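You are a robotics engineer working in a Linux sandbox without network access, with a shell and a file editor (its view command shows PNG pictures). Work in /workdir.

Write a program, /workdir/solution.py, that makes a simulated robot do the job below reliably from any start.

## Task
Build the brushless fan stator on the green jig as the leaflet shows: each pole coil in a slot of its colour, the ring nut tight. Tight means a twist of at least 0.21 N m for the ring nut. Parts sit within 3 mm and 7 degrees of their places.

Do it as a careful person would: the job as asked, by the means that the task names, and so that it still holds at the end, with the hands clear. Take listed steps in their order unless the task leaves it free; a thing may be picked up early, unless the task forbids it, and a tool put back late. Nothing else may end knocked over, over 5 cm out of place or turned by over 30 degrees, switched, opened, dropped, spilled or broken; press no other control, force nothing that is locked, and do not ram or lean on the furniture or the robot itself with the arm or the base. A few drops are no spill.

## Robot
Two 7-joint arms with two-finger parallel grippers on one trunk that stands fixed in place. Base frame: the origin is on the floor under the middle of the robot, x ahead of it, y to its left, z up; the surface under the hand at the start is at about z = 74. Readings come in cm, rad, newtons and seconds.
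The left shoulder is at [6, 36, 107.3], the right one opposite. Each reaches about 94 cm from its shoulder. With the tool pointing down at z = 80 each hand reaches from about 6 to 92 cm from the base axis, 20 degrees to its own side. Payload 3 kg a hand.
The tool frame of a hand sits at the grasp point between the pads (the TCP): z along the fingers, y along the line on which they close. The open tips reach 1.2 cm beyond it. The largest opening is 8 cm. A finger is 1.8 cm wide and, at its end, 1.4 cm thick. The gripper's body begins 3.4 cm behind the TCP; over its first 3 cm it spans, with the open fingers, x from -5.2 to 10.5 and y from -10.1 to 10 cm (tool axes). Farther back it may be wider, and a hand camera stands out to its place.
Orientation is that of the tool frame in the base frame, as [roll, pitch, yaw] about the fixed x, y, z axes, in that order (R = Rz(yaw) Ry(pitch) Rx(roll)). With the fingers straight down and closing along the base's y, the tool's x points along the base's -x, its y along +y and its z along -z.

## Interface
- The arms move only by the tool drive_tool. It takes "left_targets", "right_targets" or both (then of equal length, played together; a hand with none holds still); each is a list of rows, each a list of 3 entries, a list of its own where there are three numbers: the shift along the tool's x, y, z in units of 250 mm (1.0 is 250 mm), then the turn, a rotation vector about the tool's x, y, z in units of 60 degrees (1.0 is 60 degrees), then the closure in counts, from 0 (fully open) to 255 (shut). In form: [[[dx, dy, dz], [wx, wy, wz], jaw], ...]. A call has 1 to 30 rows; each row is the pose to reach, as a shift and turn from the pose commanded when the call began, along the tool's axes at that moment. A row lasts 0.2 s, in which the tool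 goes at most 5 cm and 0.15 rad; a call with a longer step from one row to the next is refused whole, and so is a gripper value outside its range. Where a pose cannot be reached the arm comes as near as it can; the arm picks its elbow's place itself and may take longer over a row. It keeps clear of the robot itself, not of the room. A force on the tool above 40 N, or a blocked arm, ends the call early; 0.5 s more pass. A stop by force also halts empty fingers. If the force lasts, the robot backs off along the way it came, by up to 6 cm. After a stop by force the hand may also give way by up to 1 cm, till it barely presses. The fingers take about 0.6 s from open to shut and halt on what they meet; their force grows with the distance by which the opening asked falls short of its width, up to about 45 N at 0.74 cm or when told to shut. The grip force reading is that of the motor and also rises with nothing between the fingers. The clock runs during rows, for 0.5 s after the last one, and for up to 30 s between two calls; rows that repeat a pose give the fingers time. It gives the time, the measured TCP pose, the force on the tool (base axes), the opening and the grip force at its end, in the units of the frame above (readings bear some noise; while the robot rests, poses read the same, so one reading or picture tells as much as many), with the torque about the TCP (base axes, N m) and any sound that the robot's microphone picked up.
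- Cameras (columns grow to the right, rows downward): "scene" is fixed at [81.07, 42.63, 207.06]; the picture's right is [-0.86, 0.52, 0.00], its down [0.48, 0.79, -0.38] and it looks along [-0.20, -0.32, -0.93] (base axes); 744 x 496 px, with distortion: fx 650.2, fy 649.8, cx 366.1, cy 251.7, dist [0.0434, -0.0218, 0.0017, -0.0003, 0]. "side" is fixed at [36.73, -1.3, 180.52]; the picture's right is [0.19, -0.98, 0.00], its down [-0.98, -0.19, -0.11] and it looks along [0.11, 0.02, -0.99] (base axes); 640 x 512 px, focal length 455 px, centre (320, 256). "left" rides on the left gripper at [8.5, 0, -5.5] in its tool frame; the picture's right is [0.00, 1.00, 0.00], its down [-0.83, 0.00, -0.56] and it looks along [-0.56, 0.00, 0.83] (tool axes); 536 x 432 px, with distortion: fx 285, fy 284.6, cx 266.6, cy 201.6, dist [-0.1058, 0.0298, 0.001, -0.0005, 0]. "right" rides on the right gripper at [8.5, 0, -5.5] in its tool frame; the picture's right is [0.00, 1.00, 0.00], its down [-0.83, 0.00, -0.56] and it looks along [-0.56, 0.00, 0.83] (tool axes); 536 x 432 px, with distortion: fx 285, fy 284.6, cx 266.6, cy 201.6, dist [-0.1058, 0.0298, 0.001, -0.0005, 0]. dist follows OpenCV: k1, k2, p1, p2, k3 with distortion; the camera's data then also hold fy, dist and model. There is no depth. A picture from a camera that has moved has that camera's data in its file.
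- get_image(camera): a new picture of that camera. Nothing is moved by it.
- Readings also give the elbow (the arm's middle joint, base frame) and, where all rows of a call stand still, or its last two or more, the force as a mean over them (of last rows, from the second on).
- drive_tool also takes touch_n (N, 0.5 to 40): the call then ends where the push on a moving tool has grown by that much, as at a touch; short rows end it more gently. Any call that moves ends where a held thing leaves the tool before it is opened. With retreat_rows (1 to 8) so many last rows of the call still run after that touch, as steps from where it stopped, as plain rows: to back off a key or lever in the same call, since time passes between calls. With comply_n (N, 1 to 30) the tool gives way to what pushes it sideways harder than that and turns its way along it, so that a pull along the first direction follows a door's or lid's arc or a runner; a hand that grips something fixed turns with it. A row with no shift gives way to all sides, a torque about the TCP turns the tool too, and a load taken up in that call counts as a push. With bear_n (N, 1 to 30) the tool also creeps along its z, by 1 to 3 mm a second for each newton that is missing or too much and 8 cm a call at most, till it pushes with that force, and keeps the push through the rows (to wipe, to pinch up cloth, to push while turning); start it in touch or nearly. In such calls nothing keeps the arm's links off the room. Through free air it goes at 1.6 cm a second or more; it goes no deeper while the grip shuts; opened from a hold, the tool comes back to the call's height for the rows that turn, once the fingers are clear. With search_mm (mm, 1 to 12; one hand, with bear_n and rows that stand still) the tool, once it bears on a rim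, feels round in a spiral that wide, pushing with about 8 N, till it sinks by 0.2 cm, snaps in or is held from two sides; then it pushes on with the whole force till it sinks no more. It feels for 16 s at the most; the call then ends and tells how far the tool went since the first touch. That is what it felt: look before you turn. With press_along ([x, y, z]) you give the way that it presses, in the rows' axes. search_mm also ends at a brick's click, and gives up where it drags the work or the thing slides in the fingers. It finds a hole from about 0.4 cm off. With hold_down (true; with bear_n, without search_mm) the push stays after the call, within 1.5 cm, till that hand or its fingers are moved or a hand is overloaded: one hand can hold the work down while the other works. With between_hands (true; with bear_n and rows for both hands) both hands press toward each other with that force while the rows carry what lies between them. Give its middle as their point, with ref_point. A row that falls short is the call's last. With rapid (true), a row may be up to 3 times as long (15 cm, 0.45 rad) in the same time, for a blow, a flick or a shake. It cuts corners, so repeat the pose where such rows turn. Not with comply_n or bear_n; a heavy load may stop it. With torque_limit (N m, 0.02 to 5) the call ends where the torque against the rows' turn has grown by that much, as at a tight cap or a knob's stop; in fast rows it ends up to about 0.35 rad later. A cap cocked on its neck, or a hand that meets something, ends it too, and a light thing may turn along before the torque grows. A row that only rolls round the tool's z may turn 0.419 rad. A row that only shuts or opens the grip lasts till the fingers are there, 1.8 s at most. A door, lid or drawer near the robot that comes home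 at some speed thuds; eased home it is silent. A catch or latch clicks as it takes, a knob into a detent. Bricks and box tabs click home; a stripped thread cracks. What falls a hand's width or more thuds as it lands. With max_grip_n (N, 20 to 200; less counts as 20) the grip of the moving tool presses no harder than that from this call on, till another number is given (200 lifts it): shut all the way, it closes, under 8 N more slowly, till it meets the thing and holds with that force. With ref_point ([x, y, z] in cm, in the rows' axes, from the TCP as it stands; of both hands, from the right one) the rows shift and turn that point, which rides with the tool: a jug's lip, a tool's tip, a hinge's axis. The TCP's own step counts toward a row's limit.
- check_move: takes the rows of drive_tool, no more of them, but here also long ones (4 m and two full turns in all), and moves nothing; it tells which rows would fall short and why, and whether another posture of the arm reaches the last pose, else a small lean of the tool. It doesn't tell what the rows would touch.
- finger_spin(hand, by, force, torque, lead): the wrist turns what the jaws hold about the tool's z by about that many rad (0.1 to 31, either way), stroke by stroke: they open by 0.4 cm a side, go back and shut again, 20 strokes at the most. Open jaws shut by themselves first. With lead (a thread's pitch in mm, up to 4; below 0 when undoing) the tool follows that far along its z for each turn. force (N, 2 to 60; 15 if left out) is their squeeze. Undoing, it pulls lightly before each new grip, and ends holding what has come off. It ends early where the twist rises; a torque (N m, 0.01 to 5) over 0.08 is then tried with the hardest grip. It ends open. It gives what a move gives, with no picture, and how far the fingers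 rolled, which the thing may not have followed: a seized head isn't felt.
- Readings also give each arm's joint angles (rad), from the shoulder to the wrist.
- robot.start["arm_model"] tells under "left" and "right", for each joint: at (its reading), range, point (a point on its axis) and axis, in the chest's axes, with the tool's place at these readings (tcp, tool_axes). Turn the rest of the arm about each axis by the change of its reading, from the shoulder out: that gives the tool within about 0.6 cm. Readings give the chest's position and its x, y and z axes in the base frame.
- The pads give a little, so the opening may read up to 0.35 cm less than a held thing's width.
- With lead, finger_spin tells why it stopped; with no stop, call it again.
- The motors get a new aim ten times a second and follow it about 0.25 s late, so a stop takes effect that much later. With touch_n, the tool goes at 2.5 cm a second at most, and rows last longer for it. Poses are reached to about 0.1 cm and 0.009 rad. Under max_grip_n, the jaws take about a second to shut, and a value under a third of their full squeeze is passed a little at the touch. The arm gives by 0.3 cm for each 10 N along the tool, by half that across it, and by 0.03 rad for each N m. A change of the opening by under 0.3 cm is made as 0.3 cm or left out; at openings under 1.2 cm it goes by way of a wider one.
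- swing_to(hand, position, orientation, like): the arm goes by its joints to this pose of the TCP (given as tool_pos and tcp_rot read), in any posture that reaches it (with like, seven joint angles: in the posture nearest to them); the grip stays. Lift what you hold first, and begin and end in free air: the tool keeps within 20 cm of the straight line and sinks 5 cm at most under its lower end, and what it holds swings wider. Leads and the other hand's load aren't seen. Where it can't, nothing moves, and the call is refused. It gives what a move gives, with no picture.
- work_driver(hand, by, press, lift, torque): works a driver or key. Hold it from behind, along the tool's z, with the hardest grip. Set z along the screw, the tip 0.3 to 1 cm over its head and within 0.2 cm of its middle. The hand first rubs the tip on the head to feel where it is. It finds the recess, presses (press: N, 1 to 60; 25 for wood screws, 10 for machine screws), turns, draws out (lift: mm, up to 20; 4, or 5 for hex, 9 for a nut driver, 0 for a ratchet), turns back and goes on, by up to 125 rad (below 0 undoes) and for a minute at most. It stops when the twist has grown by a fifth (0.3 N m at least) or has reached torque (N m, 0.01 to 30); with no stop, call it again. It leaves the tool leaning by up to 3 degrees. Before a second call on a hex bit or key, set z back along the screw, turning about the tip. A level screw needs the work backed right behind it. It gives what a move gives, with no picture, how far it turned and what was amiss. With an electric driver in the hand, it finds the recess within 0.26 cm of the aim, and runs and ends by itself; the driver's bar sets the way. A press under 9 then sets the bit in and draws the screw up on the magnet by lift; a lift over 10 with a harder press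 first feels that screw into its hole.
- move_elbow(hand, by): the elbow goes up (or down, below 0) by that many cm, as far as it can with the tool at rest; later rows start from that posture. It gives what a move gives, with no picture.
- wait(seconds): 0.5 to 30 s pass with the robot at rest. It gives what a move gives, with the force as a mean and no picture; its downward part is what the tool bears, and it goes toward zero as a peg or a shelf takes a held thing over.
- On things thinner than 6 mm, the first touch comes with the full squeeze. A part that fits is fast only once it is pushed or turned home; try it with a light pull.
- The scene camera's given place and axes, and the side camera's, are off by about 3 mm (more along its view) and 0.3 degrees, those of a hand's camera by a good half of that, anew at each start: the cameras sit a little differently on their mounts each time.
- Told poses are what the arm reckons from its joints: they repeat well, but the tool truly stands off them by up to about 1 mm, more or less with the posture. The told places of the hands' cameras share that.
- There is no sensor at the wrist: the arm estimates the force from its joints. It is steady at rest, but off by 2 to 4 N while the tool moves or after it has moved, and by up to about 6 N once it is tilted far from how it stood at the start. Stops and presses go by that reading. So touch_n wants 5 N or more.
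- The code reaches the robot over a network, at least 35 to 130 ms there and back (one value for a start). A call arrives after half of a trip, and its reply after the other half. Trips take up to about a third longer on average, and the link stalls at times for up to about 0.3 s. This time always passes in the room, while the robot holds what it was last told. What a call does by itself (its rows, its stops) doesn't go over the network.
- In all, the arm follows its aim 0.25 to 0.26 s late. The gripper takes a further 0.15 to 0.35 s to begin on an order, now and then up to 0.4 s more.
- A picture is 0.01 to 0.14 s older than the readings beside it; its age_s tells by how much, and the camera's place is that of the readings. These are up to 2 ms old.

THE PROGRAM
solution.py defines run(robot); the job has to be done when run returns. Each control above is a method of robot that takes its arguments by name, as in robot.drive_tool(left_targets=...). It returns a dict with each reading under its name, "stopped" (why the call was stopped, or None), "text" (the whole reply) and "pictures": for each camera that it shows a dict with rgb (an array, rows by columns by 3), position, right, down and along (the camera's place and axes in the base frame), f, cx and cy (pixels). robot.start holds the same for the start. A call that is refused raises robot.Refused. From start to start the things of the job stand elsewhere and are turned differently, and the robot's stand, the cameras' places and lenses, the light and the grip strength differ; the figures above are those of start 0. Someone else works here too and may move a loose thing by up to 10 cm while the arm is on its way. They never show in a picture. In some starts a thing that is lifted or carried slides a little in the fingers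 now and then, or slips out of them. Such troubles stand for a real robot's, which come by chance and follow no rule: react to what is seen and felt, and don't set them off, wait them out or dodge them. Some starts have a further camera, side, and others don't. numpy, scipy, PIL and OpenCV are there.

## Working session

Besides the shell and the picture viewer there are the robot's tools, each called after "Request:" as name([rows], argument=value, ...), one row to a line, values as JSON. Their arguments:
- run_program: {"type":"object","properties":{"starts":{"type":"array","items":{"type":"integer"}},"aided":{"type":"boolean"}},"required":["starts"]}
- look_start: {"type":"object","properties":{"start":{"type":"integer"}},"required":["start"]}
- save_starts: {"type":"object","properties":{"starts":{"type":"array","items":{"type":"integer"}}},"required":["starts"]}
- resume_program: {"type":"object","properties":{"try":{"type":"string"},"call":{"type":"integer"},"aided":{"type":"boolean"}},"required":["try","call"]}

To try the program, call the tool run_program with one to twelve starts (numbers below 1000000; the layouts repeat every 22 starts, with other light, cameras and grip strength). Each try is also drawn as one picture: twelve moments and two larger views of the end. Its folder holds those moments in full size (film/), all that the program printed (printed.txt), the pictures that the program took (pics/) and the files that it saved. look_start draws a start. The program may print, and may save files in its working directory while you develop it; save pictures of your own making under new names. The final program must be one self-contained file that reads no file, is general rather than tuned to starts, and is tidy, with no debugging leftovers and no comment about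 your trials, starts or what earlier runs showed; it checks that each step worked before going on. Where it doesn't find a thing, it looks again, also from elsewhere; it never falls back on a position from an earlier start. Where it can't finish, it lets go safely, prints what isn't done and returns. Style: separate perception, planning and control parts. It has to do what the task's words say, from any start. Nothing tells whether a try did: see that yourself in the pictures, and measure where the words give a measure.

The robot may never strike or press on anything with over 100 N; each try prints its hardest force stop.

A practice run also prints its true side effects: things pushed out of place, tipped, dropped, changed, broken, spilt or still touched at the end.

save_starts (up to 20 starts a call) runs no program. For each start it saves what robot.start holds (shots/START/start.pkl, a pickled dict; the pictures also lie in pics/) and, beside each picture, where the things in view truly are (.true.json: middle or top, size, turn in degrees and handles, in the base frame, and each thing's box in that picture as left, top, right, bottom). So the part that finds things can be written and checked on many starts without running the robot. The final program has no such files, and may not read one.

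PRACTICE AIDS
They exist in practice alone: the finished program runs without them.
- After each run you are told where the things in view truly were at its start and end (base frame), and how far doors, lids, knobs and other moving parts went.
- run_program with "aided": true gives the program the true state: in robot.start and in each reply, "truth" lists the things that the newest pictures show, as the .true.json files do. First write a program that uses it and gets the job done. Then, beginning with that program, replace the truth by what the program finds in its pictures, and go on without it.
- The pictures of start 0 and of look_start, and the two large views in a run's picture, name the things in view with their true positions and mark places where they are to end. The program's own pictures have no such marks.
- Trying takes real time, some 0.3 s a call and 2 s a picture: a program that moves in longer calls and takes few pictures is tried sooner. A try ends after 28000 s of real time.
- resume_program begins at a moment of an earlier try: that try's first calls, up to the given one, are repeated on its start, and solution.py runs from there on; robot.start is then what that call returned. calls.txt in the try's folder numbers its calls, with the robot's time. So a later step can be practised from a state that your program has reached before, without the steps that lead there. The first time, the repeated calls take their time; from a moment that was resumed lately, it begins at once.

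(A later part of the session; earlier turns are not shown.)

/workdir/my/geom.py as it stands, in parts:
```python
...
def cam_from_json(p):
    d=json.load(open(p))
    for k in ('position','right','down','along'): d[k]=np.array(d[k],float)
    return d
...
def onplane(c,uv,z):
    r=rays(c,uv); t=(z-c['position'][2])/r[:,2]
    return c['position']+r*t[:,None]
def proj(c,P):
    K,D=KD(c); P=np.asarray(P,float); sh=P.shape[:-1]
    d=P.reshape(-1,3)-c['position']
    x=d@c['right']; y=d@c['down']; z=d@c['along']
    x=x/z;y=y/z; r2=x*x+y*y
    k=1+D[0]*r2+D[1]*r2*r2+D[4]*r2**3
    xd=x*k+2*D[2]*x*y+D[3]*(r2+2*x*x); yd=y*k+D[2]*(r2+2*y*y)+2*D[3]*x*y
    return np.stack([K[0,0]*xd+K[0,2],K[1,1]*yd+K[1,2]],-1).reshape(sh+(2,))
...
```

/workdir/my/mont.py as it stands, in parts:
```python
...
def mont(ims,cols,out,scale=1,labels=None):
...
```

View /workdir/my/a.png

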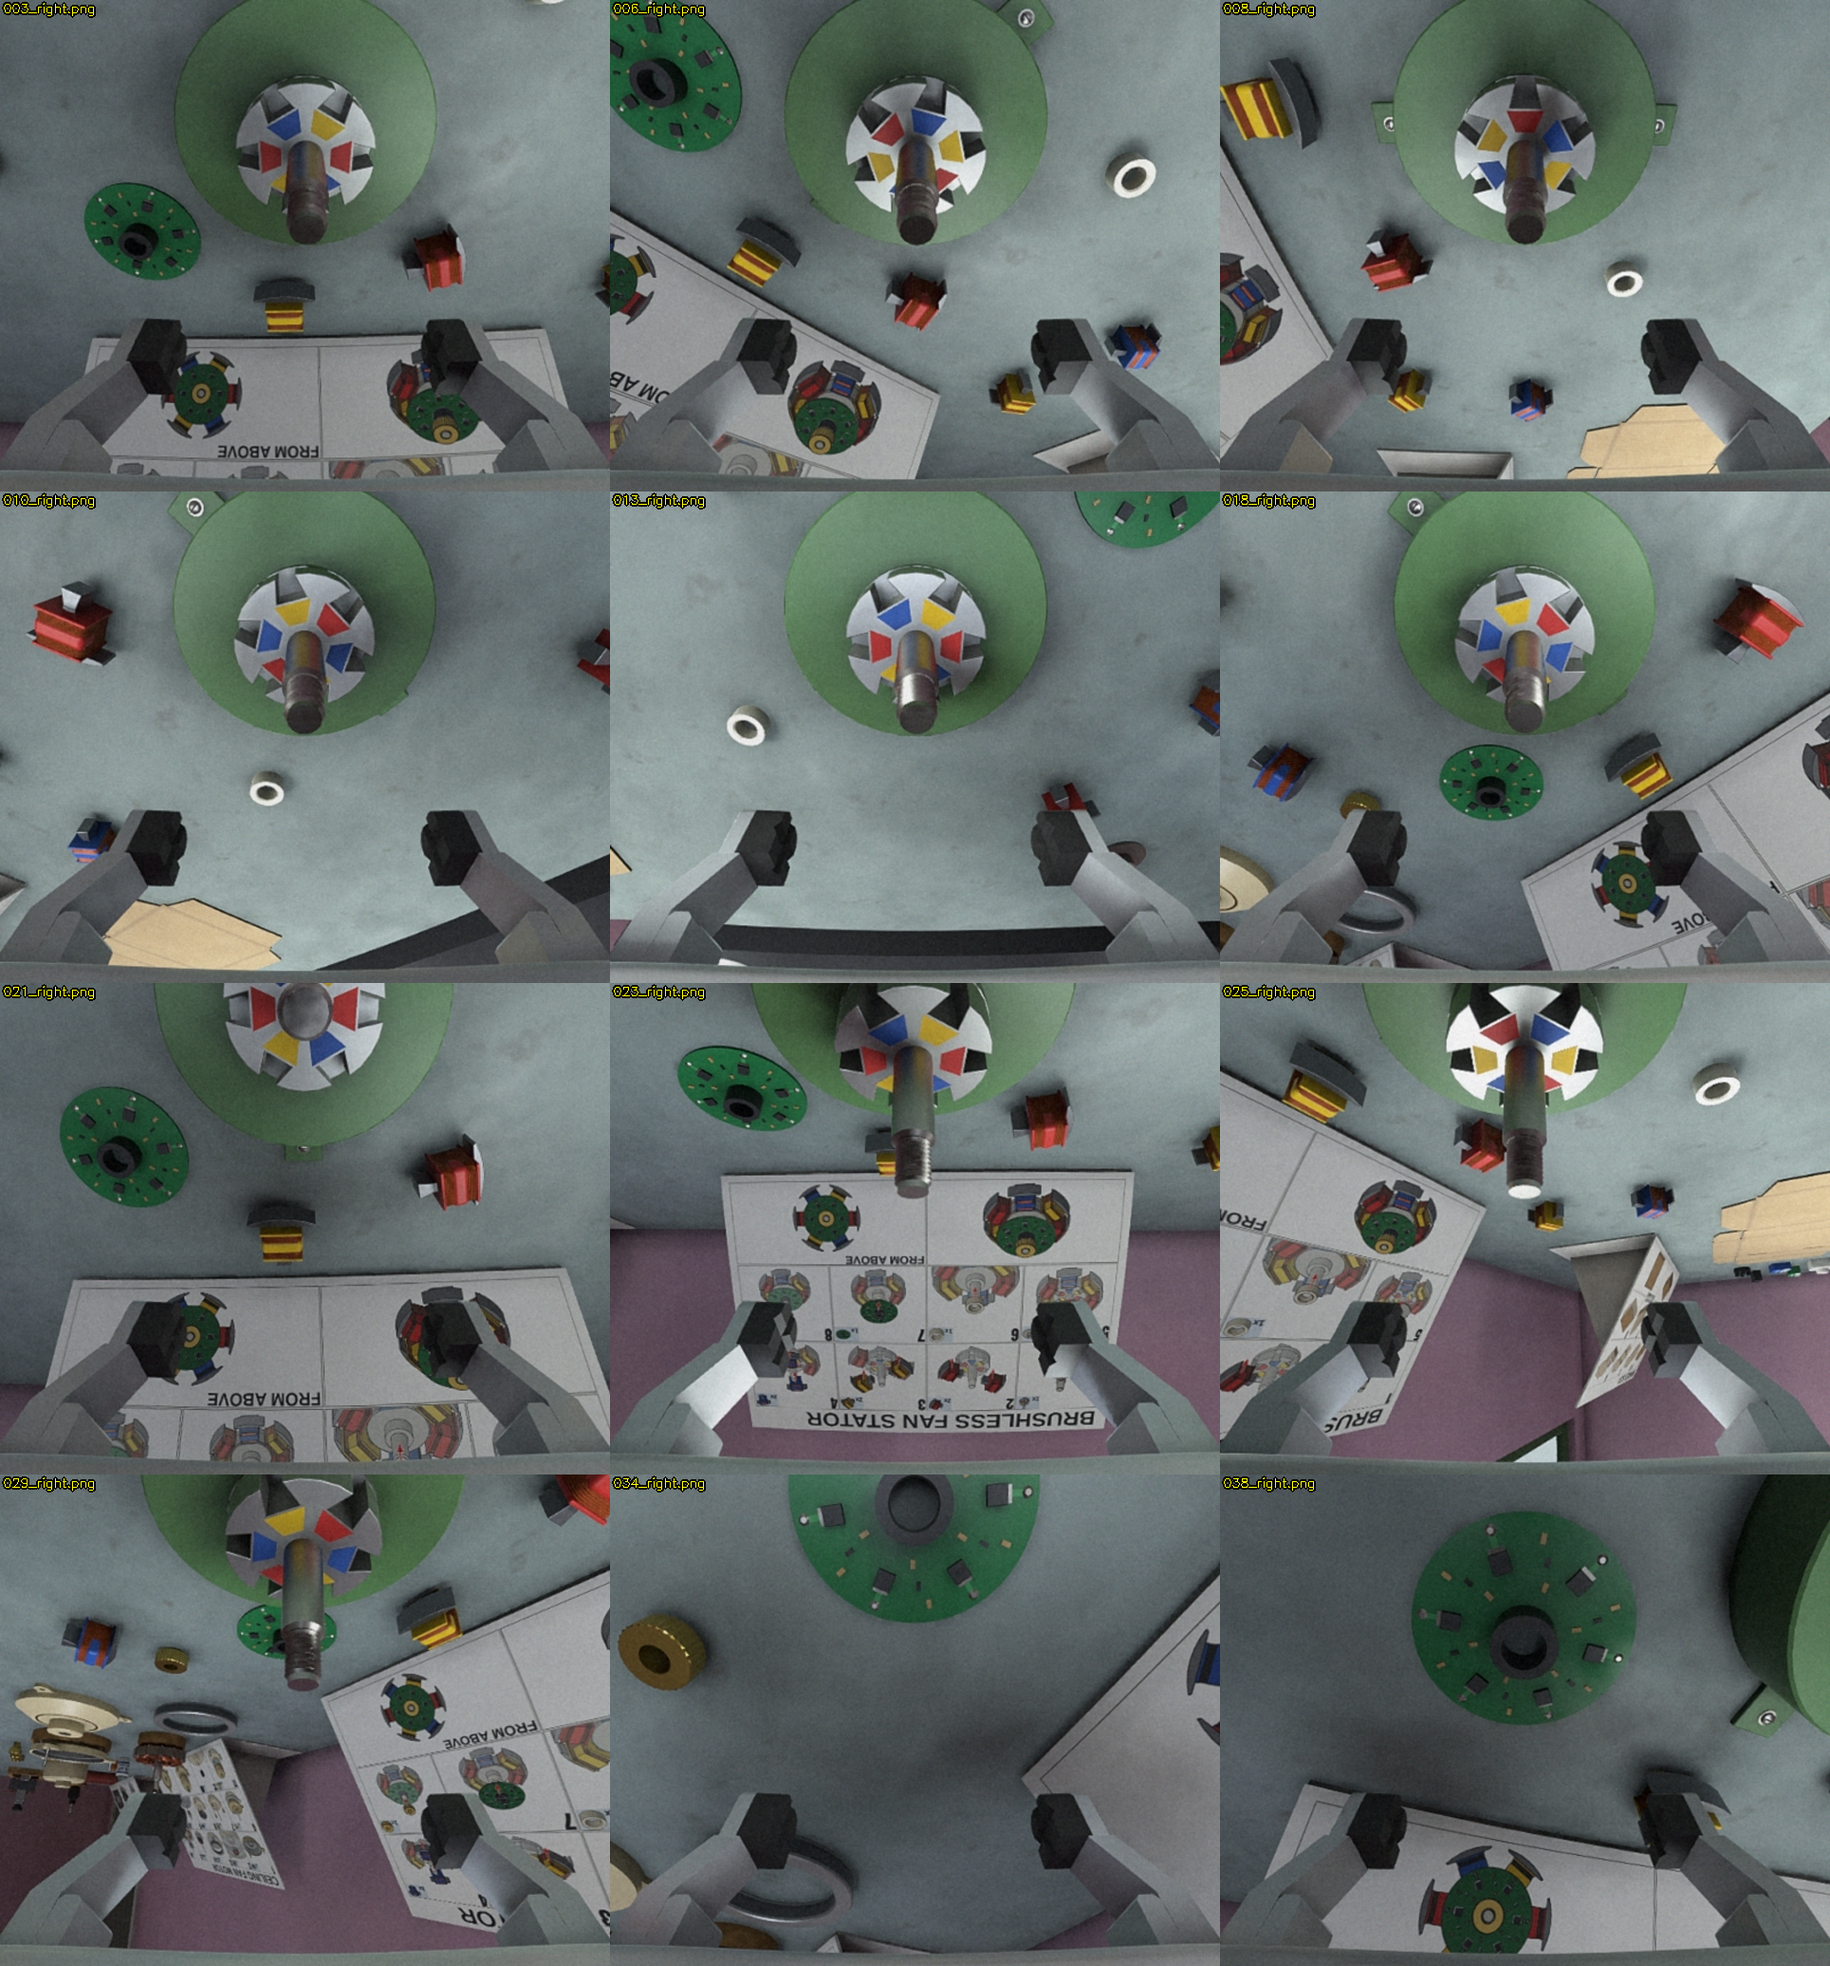

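View /workdir/my/b.png

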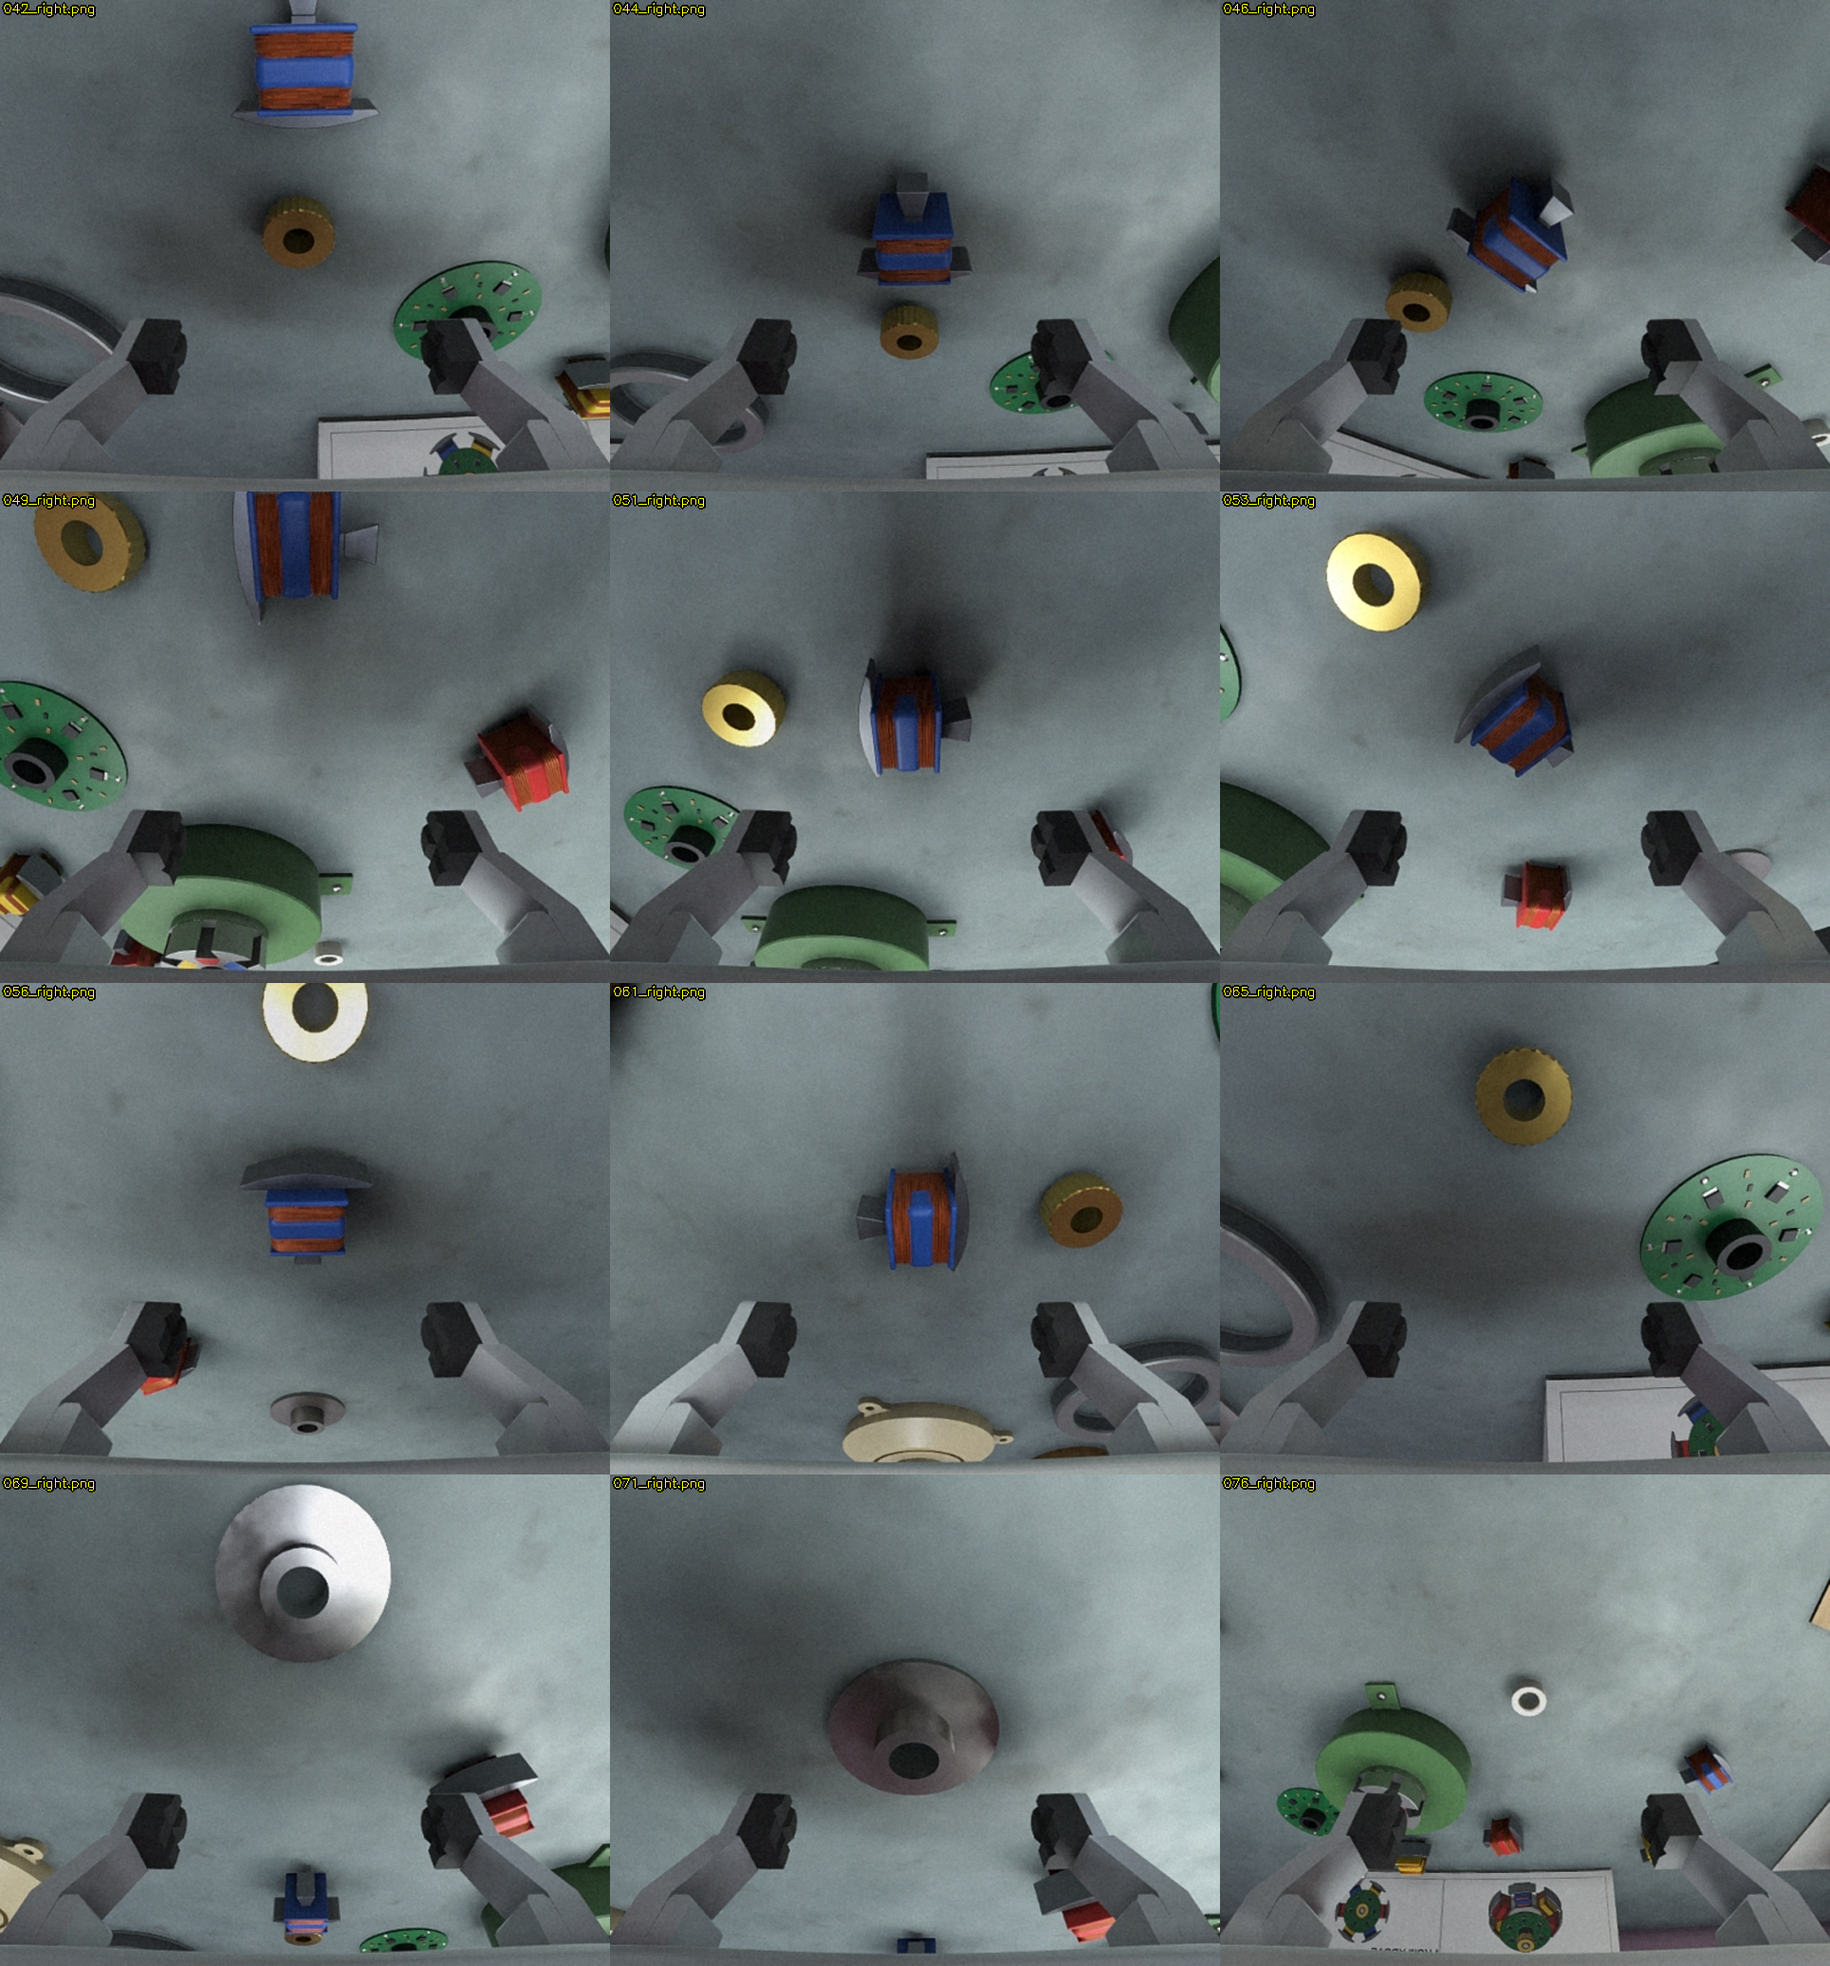

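```bash
cd /workdir; cat >> my/geom.py <<'E'
def load(p):
    c=cam_from_json(p.replace('.png','.json')); c['bgr']=cv2.imread(p); return c
def rect(c,origin,ex,ey,half,ppc):
    n=int(2*half*ppc); u=(np.arange(n)-(n-1)/2)/ppc
    U,V=np.meshgrid(u,-u)
    P=np.array(origin,float)+U[...,None]*np.array(ex,float)+V[...,None]*np.array(ey,float)
    uv=proj(c,P).astype(np.float32)
    return cv2.remap(c['bgr'],uv[...,0],uv[...,1],cv2.INTER_CUBIC)
def grid(im,half,ppc,step=0.5):
    im=im.copy(); n=im.shape[0]; o=im.copy()
    for k in np.arange(-np.floor(half/step)*step,half,step):
        p=int(round((n-1)/2+k*ppc)); col=(0,255,0) if abs(k)<1e-6 else (255,255,0) if abs(k-round(k))<1e-6 else (160,160,160)
        cv2.line(o,(p,0),(p,n),col,1); cv2.line(o,(0,p),(n,p),col,1)
    return cv2.addWeighted(im,0.75,o,0.25,0)
E
cat > my/t1.py <<'E'
import sys; sys.path.insert(0,'/workdir/my')
from geom import *; from mont import mont
from scipy.optimize import least_squares
from scipy.spatial.transform import Rotation as Rot
P='runs/004_start0/pics/'
cs=[load(P+f'{k:03d}_right.png') for k in (3,6,8,10,13,18,23,25,29)]
obs=[]
for i,c in enumerate(cs):
    hsv=cv2.cvtColor(c['bgr'],cv2.COLOR_BGR2HSV)
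    for k in range(6):
        a=np.radians(30+60*k); X=np.array([65.7+1.55*np.cos(a),3+1.55*np.sin(a),80.2])
        to=(c['position']-X)[:2]
        if np.dot(to/np.linalg.norm(to),[np.cos(a),np.sin(a)])<-0.3: continue
        uv=proj(c,X)
        m=((hsv[...,1]>90)&(hsv[...,2]>70)).astype(np.uint8)
        m=cv2.morphologyEx(m,cv2.MORPH_OPEN,np.ones((3,3)))
        n,l,st,ce=cv2.connectedComponentsWithStats(m)
        j=np.argmin(np.linalg.norm(ce-uv,axis=1)+1000*(st[:,4]<100))
        ys,xs=np.nonzero(l==j)
        Q=onplane(c,np.c_[xs,ys],80.2); w=np.linalg.norm(Q-c['position'],axis=1)
        obs.append((i,k,ce[j],st[j,4]))
        print(i,k,np.round(ce[j]-uv,1),st[j,4])
def corr(c,x):
    B=np.c_[c['right'],c['down'],c['along']]
    B2=B@Rot.from_rotvec(x[3:6]).as_matrix()
    return dict(c,position=c['position']+B@x[:3],right=B2[:,0],down=B2[:,1],along=B2[:,2])
def res(x):
    r=[]
    for i,k,uv,_ in obs:
        a=np.radians(30+60*k)+x[9]; X=x[6:9]+x[10]*np.array([np.cos(a),np.sin(a),0])
        r+=list(proj(corr(cs[i],x),X)-uv)
    return np.r_[r,x[:3]/0.17*0.5,x[3:6]/0.003*0.5]
s=least_squares(res,[0,0,0,0,0,0,65.7,3,80.2,0,1.55],loss='soft_l1')
print(np.round(s.x,4)); print(np.round(s.fun,1))
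np.save('my/cal4.npy',s.x)
ims=[grid(rect(corr(c,s.x),s.x[6:9],[1,0,0],[0,1,0],3.5,85),3.5,85) for c in cs[:5]+[load(P+'021_right.png')]]
mont(ims,3,'my/a.png')
E
python3 my/t1.py
```

```text
0 2 [-2.4  1.4] 429
0 3 [0.4 1.4] 437
0 4 [ 1.4 -0.9] 367
1 2 [-3.3 -0.3] 379
1 3 [-2.1  1.3] 449
1 4 [0.6 0.3] 409
2 3 [-3.  -1.1] 400
2 4 [-1.4 -0.2] 411
2 5 [ 0.6 -1.5] 404
3 0 [ 2.5 -3.1] 393
3 4 [-1.2 -1.9] 423
3 5 [ 1.2 -1.6] 449
4 0 [ 4.9 -2. ] 443
4 4 [ 1.4 -3.6] 373
4 5 [ 2.5 -1.7] 448
5 1 [-0.6  1.7] 413
5 2 [1.9 2.3] 453
5 3 [3.5 0.2] 406
6 1 [-1.5 -3.5] 371
6 2 [-0.8 -2.3] 516
6 3 [ 3.2 -3.5] 436
6 4 [ 2.  -3.7] 385
7 2 [-2.4 -4.9] 357
7 3 [-2.2 -3.8] 478
7 4 [ 1.7 -4. ] 478
7 5 [ 1.4 -5.3] 346
8 1 [ 0.4 -3.4] 522
8 2 [ 3.  -3.3] 574
8 3 [ 3.8 -4.5] 419
[-5.34000e-02 -5.40000e-02 -1.93900e-01  8.00000e-04  2.30000e-03
 -4.20000e-03  6.57743e+01  2.95710e+00  7.96839e+01 -1.20000e-03
  1.52290e+00]
[ 1.   0.4  0.8  0.2  0.5  0.4  0.2 -0.3  0.5 -0.4  0.  -0.2  0.3 -0.4
  0.7 -0.3  0.4 -0.3 -0.2  0.   0.1 -0.  -0.1 -0.  -1.7  0.3 -1.7  0.5
 -1.6  0.2  0.4  0.   0.3 -0.1  0.   0.1 -0.3 -0.2 -0.  -0.3 -1.5  0.6
  0.2 -0.5 -0.3 -0.2  0.3 -0.5 -1.3 -0.5 -0.4 -0.2  0.3  0.7  0.2  0.7
  0.2  0.6 -0.2 -0.2 -0.6  0.1  0.4 -0.7]
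```

View /workdir/my/a.png

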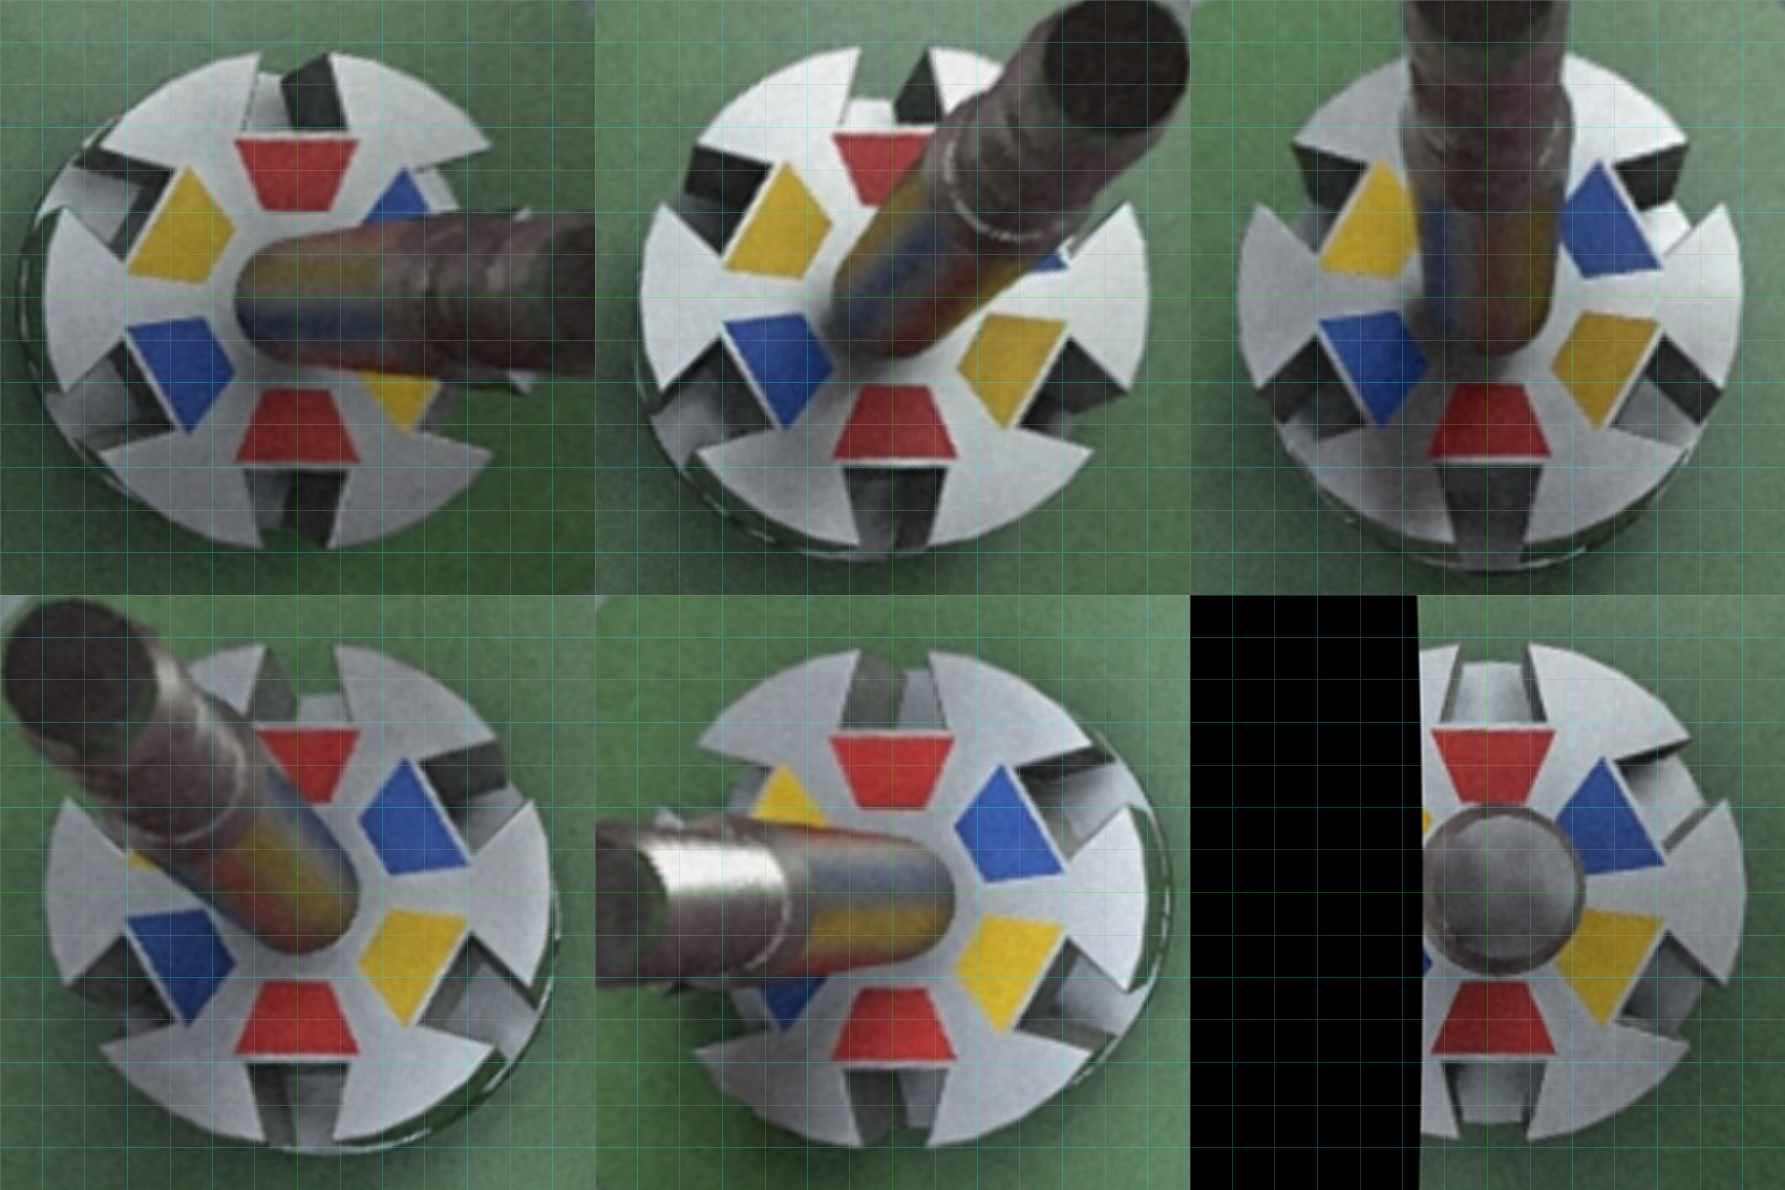

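```bash
cd /workdir; cat > my/t2.py <<'E'
import sys; sys.path.insert(0,'/workdir/my')
from geom import *; from mont import mont
from scipy.spatial.transform import Rotation as Rot
P='runs/004_start0/pics/'
x=np.load('my/cal4.npy')
def corr(c,x):
    B=np.c_[c['right'],c['down'],c['along']]
    B2=B@Rot.from_rotvec(x[3:6]).as_matrix()
    return dict(c,position=c['position']+B@x[:3],right=B2[:,0],down=B2[:,1],along=B2[:,2])
cs=[corr(load(P+f'{k:03d}_right.png'),x) for k in (42,44,46,49,51,53,56,61)]
a=np.radians(2); ex=[np.cos(a),np.sin(a),0]; ey=[-np.sin(a),np.cos(a),0]
if __name__=='__main__':
    z=float(sys.argv[1])
    ims=[grid(cv2.convertScaleAbs(rect(c,[60.5,-18,z],ex,ey,3.0,100),alpha=1.7),3.0,100) for c in cs]
    mont(ims,3,'my/a.png')
E
python3 my/t2.py 76.2
```

```text
(no output)
```

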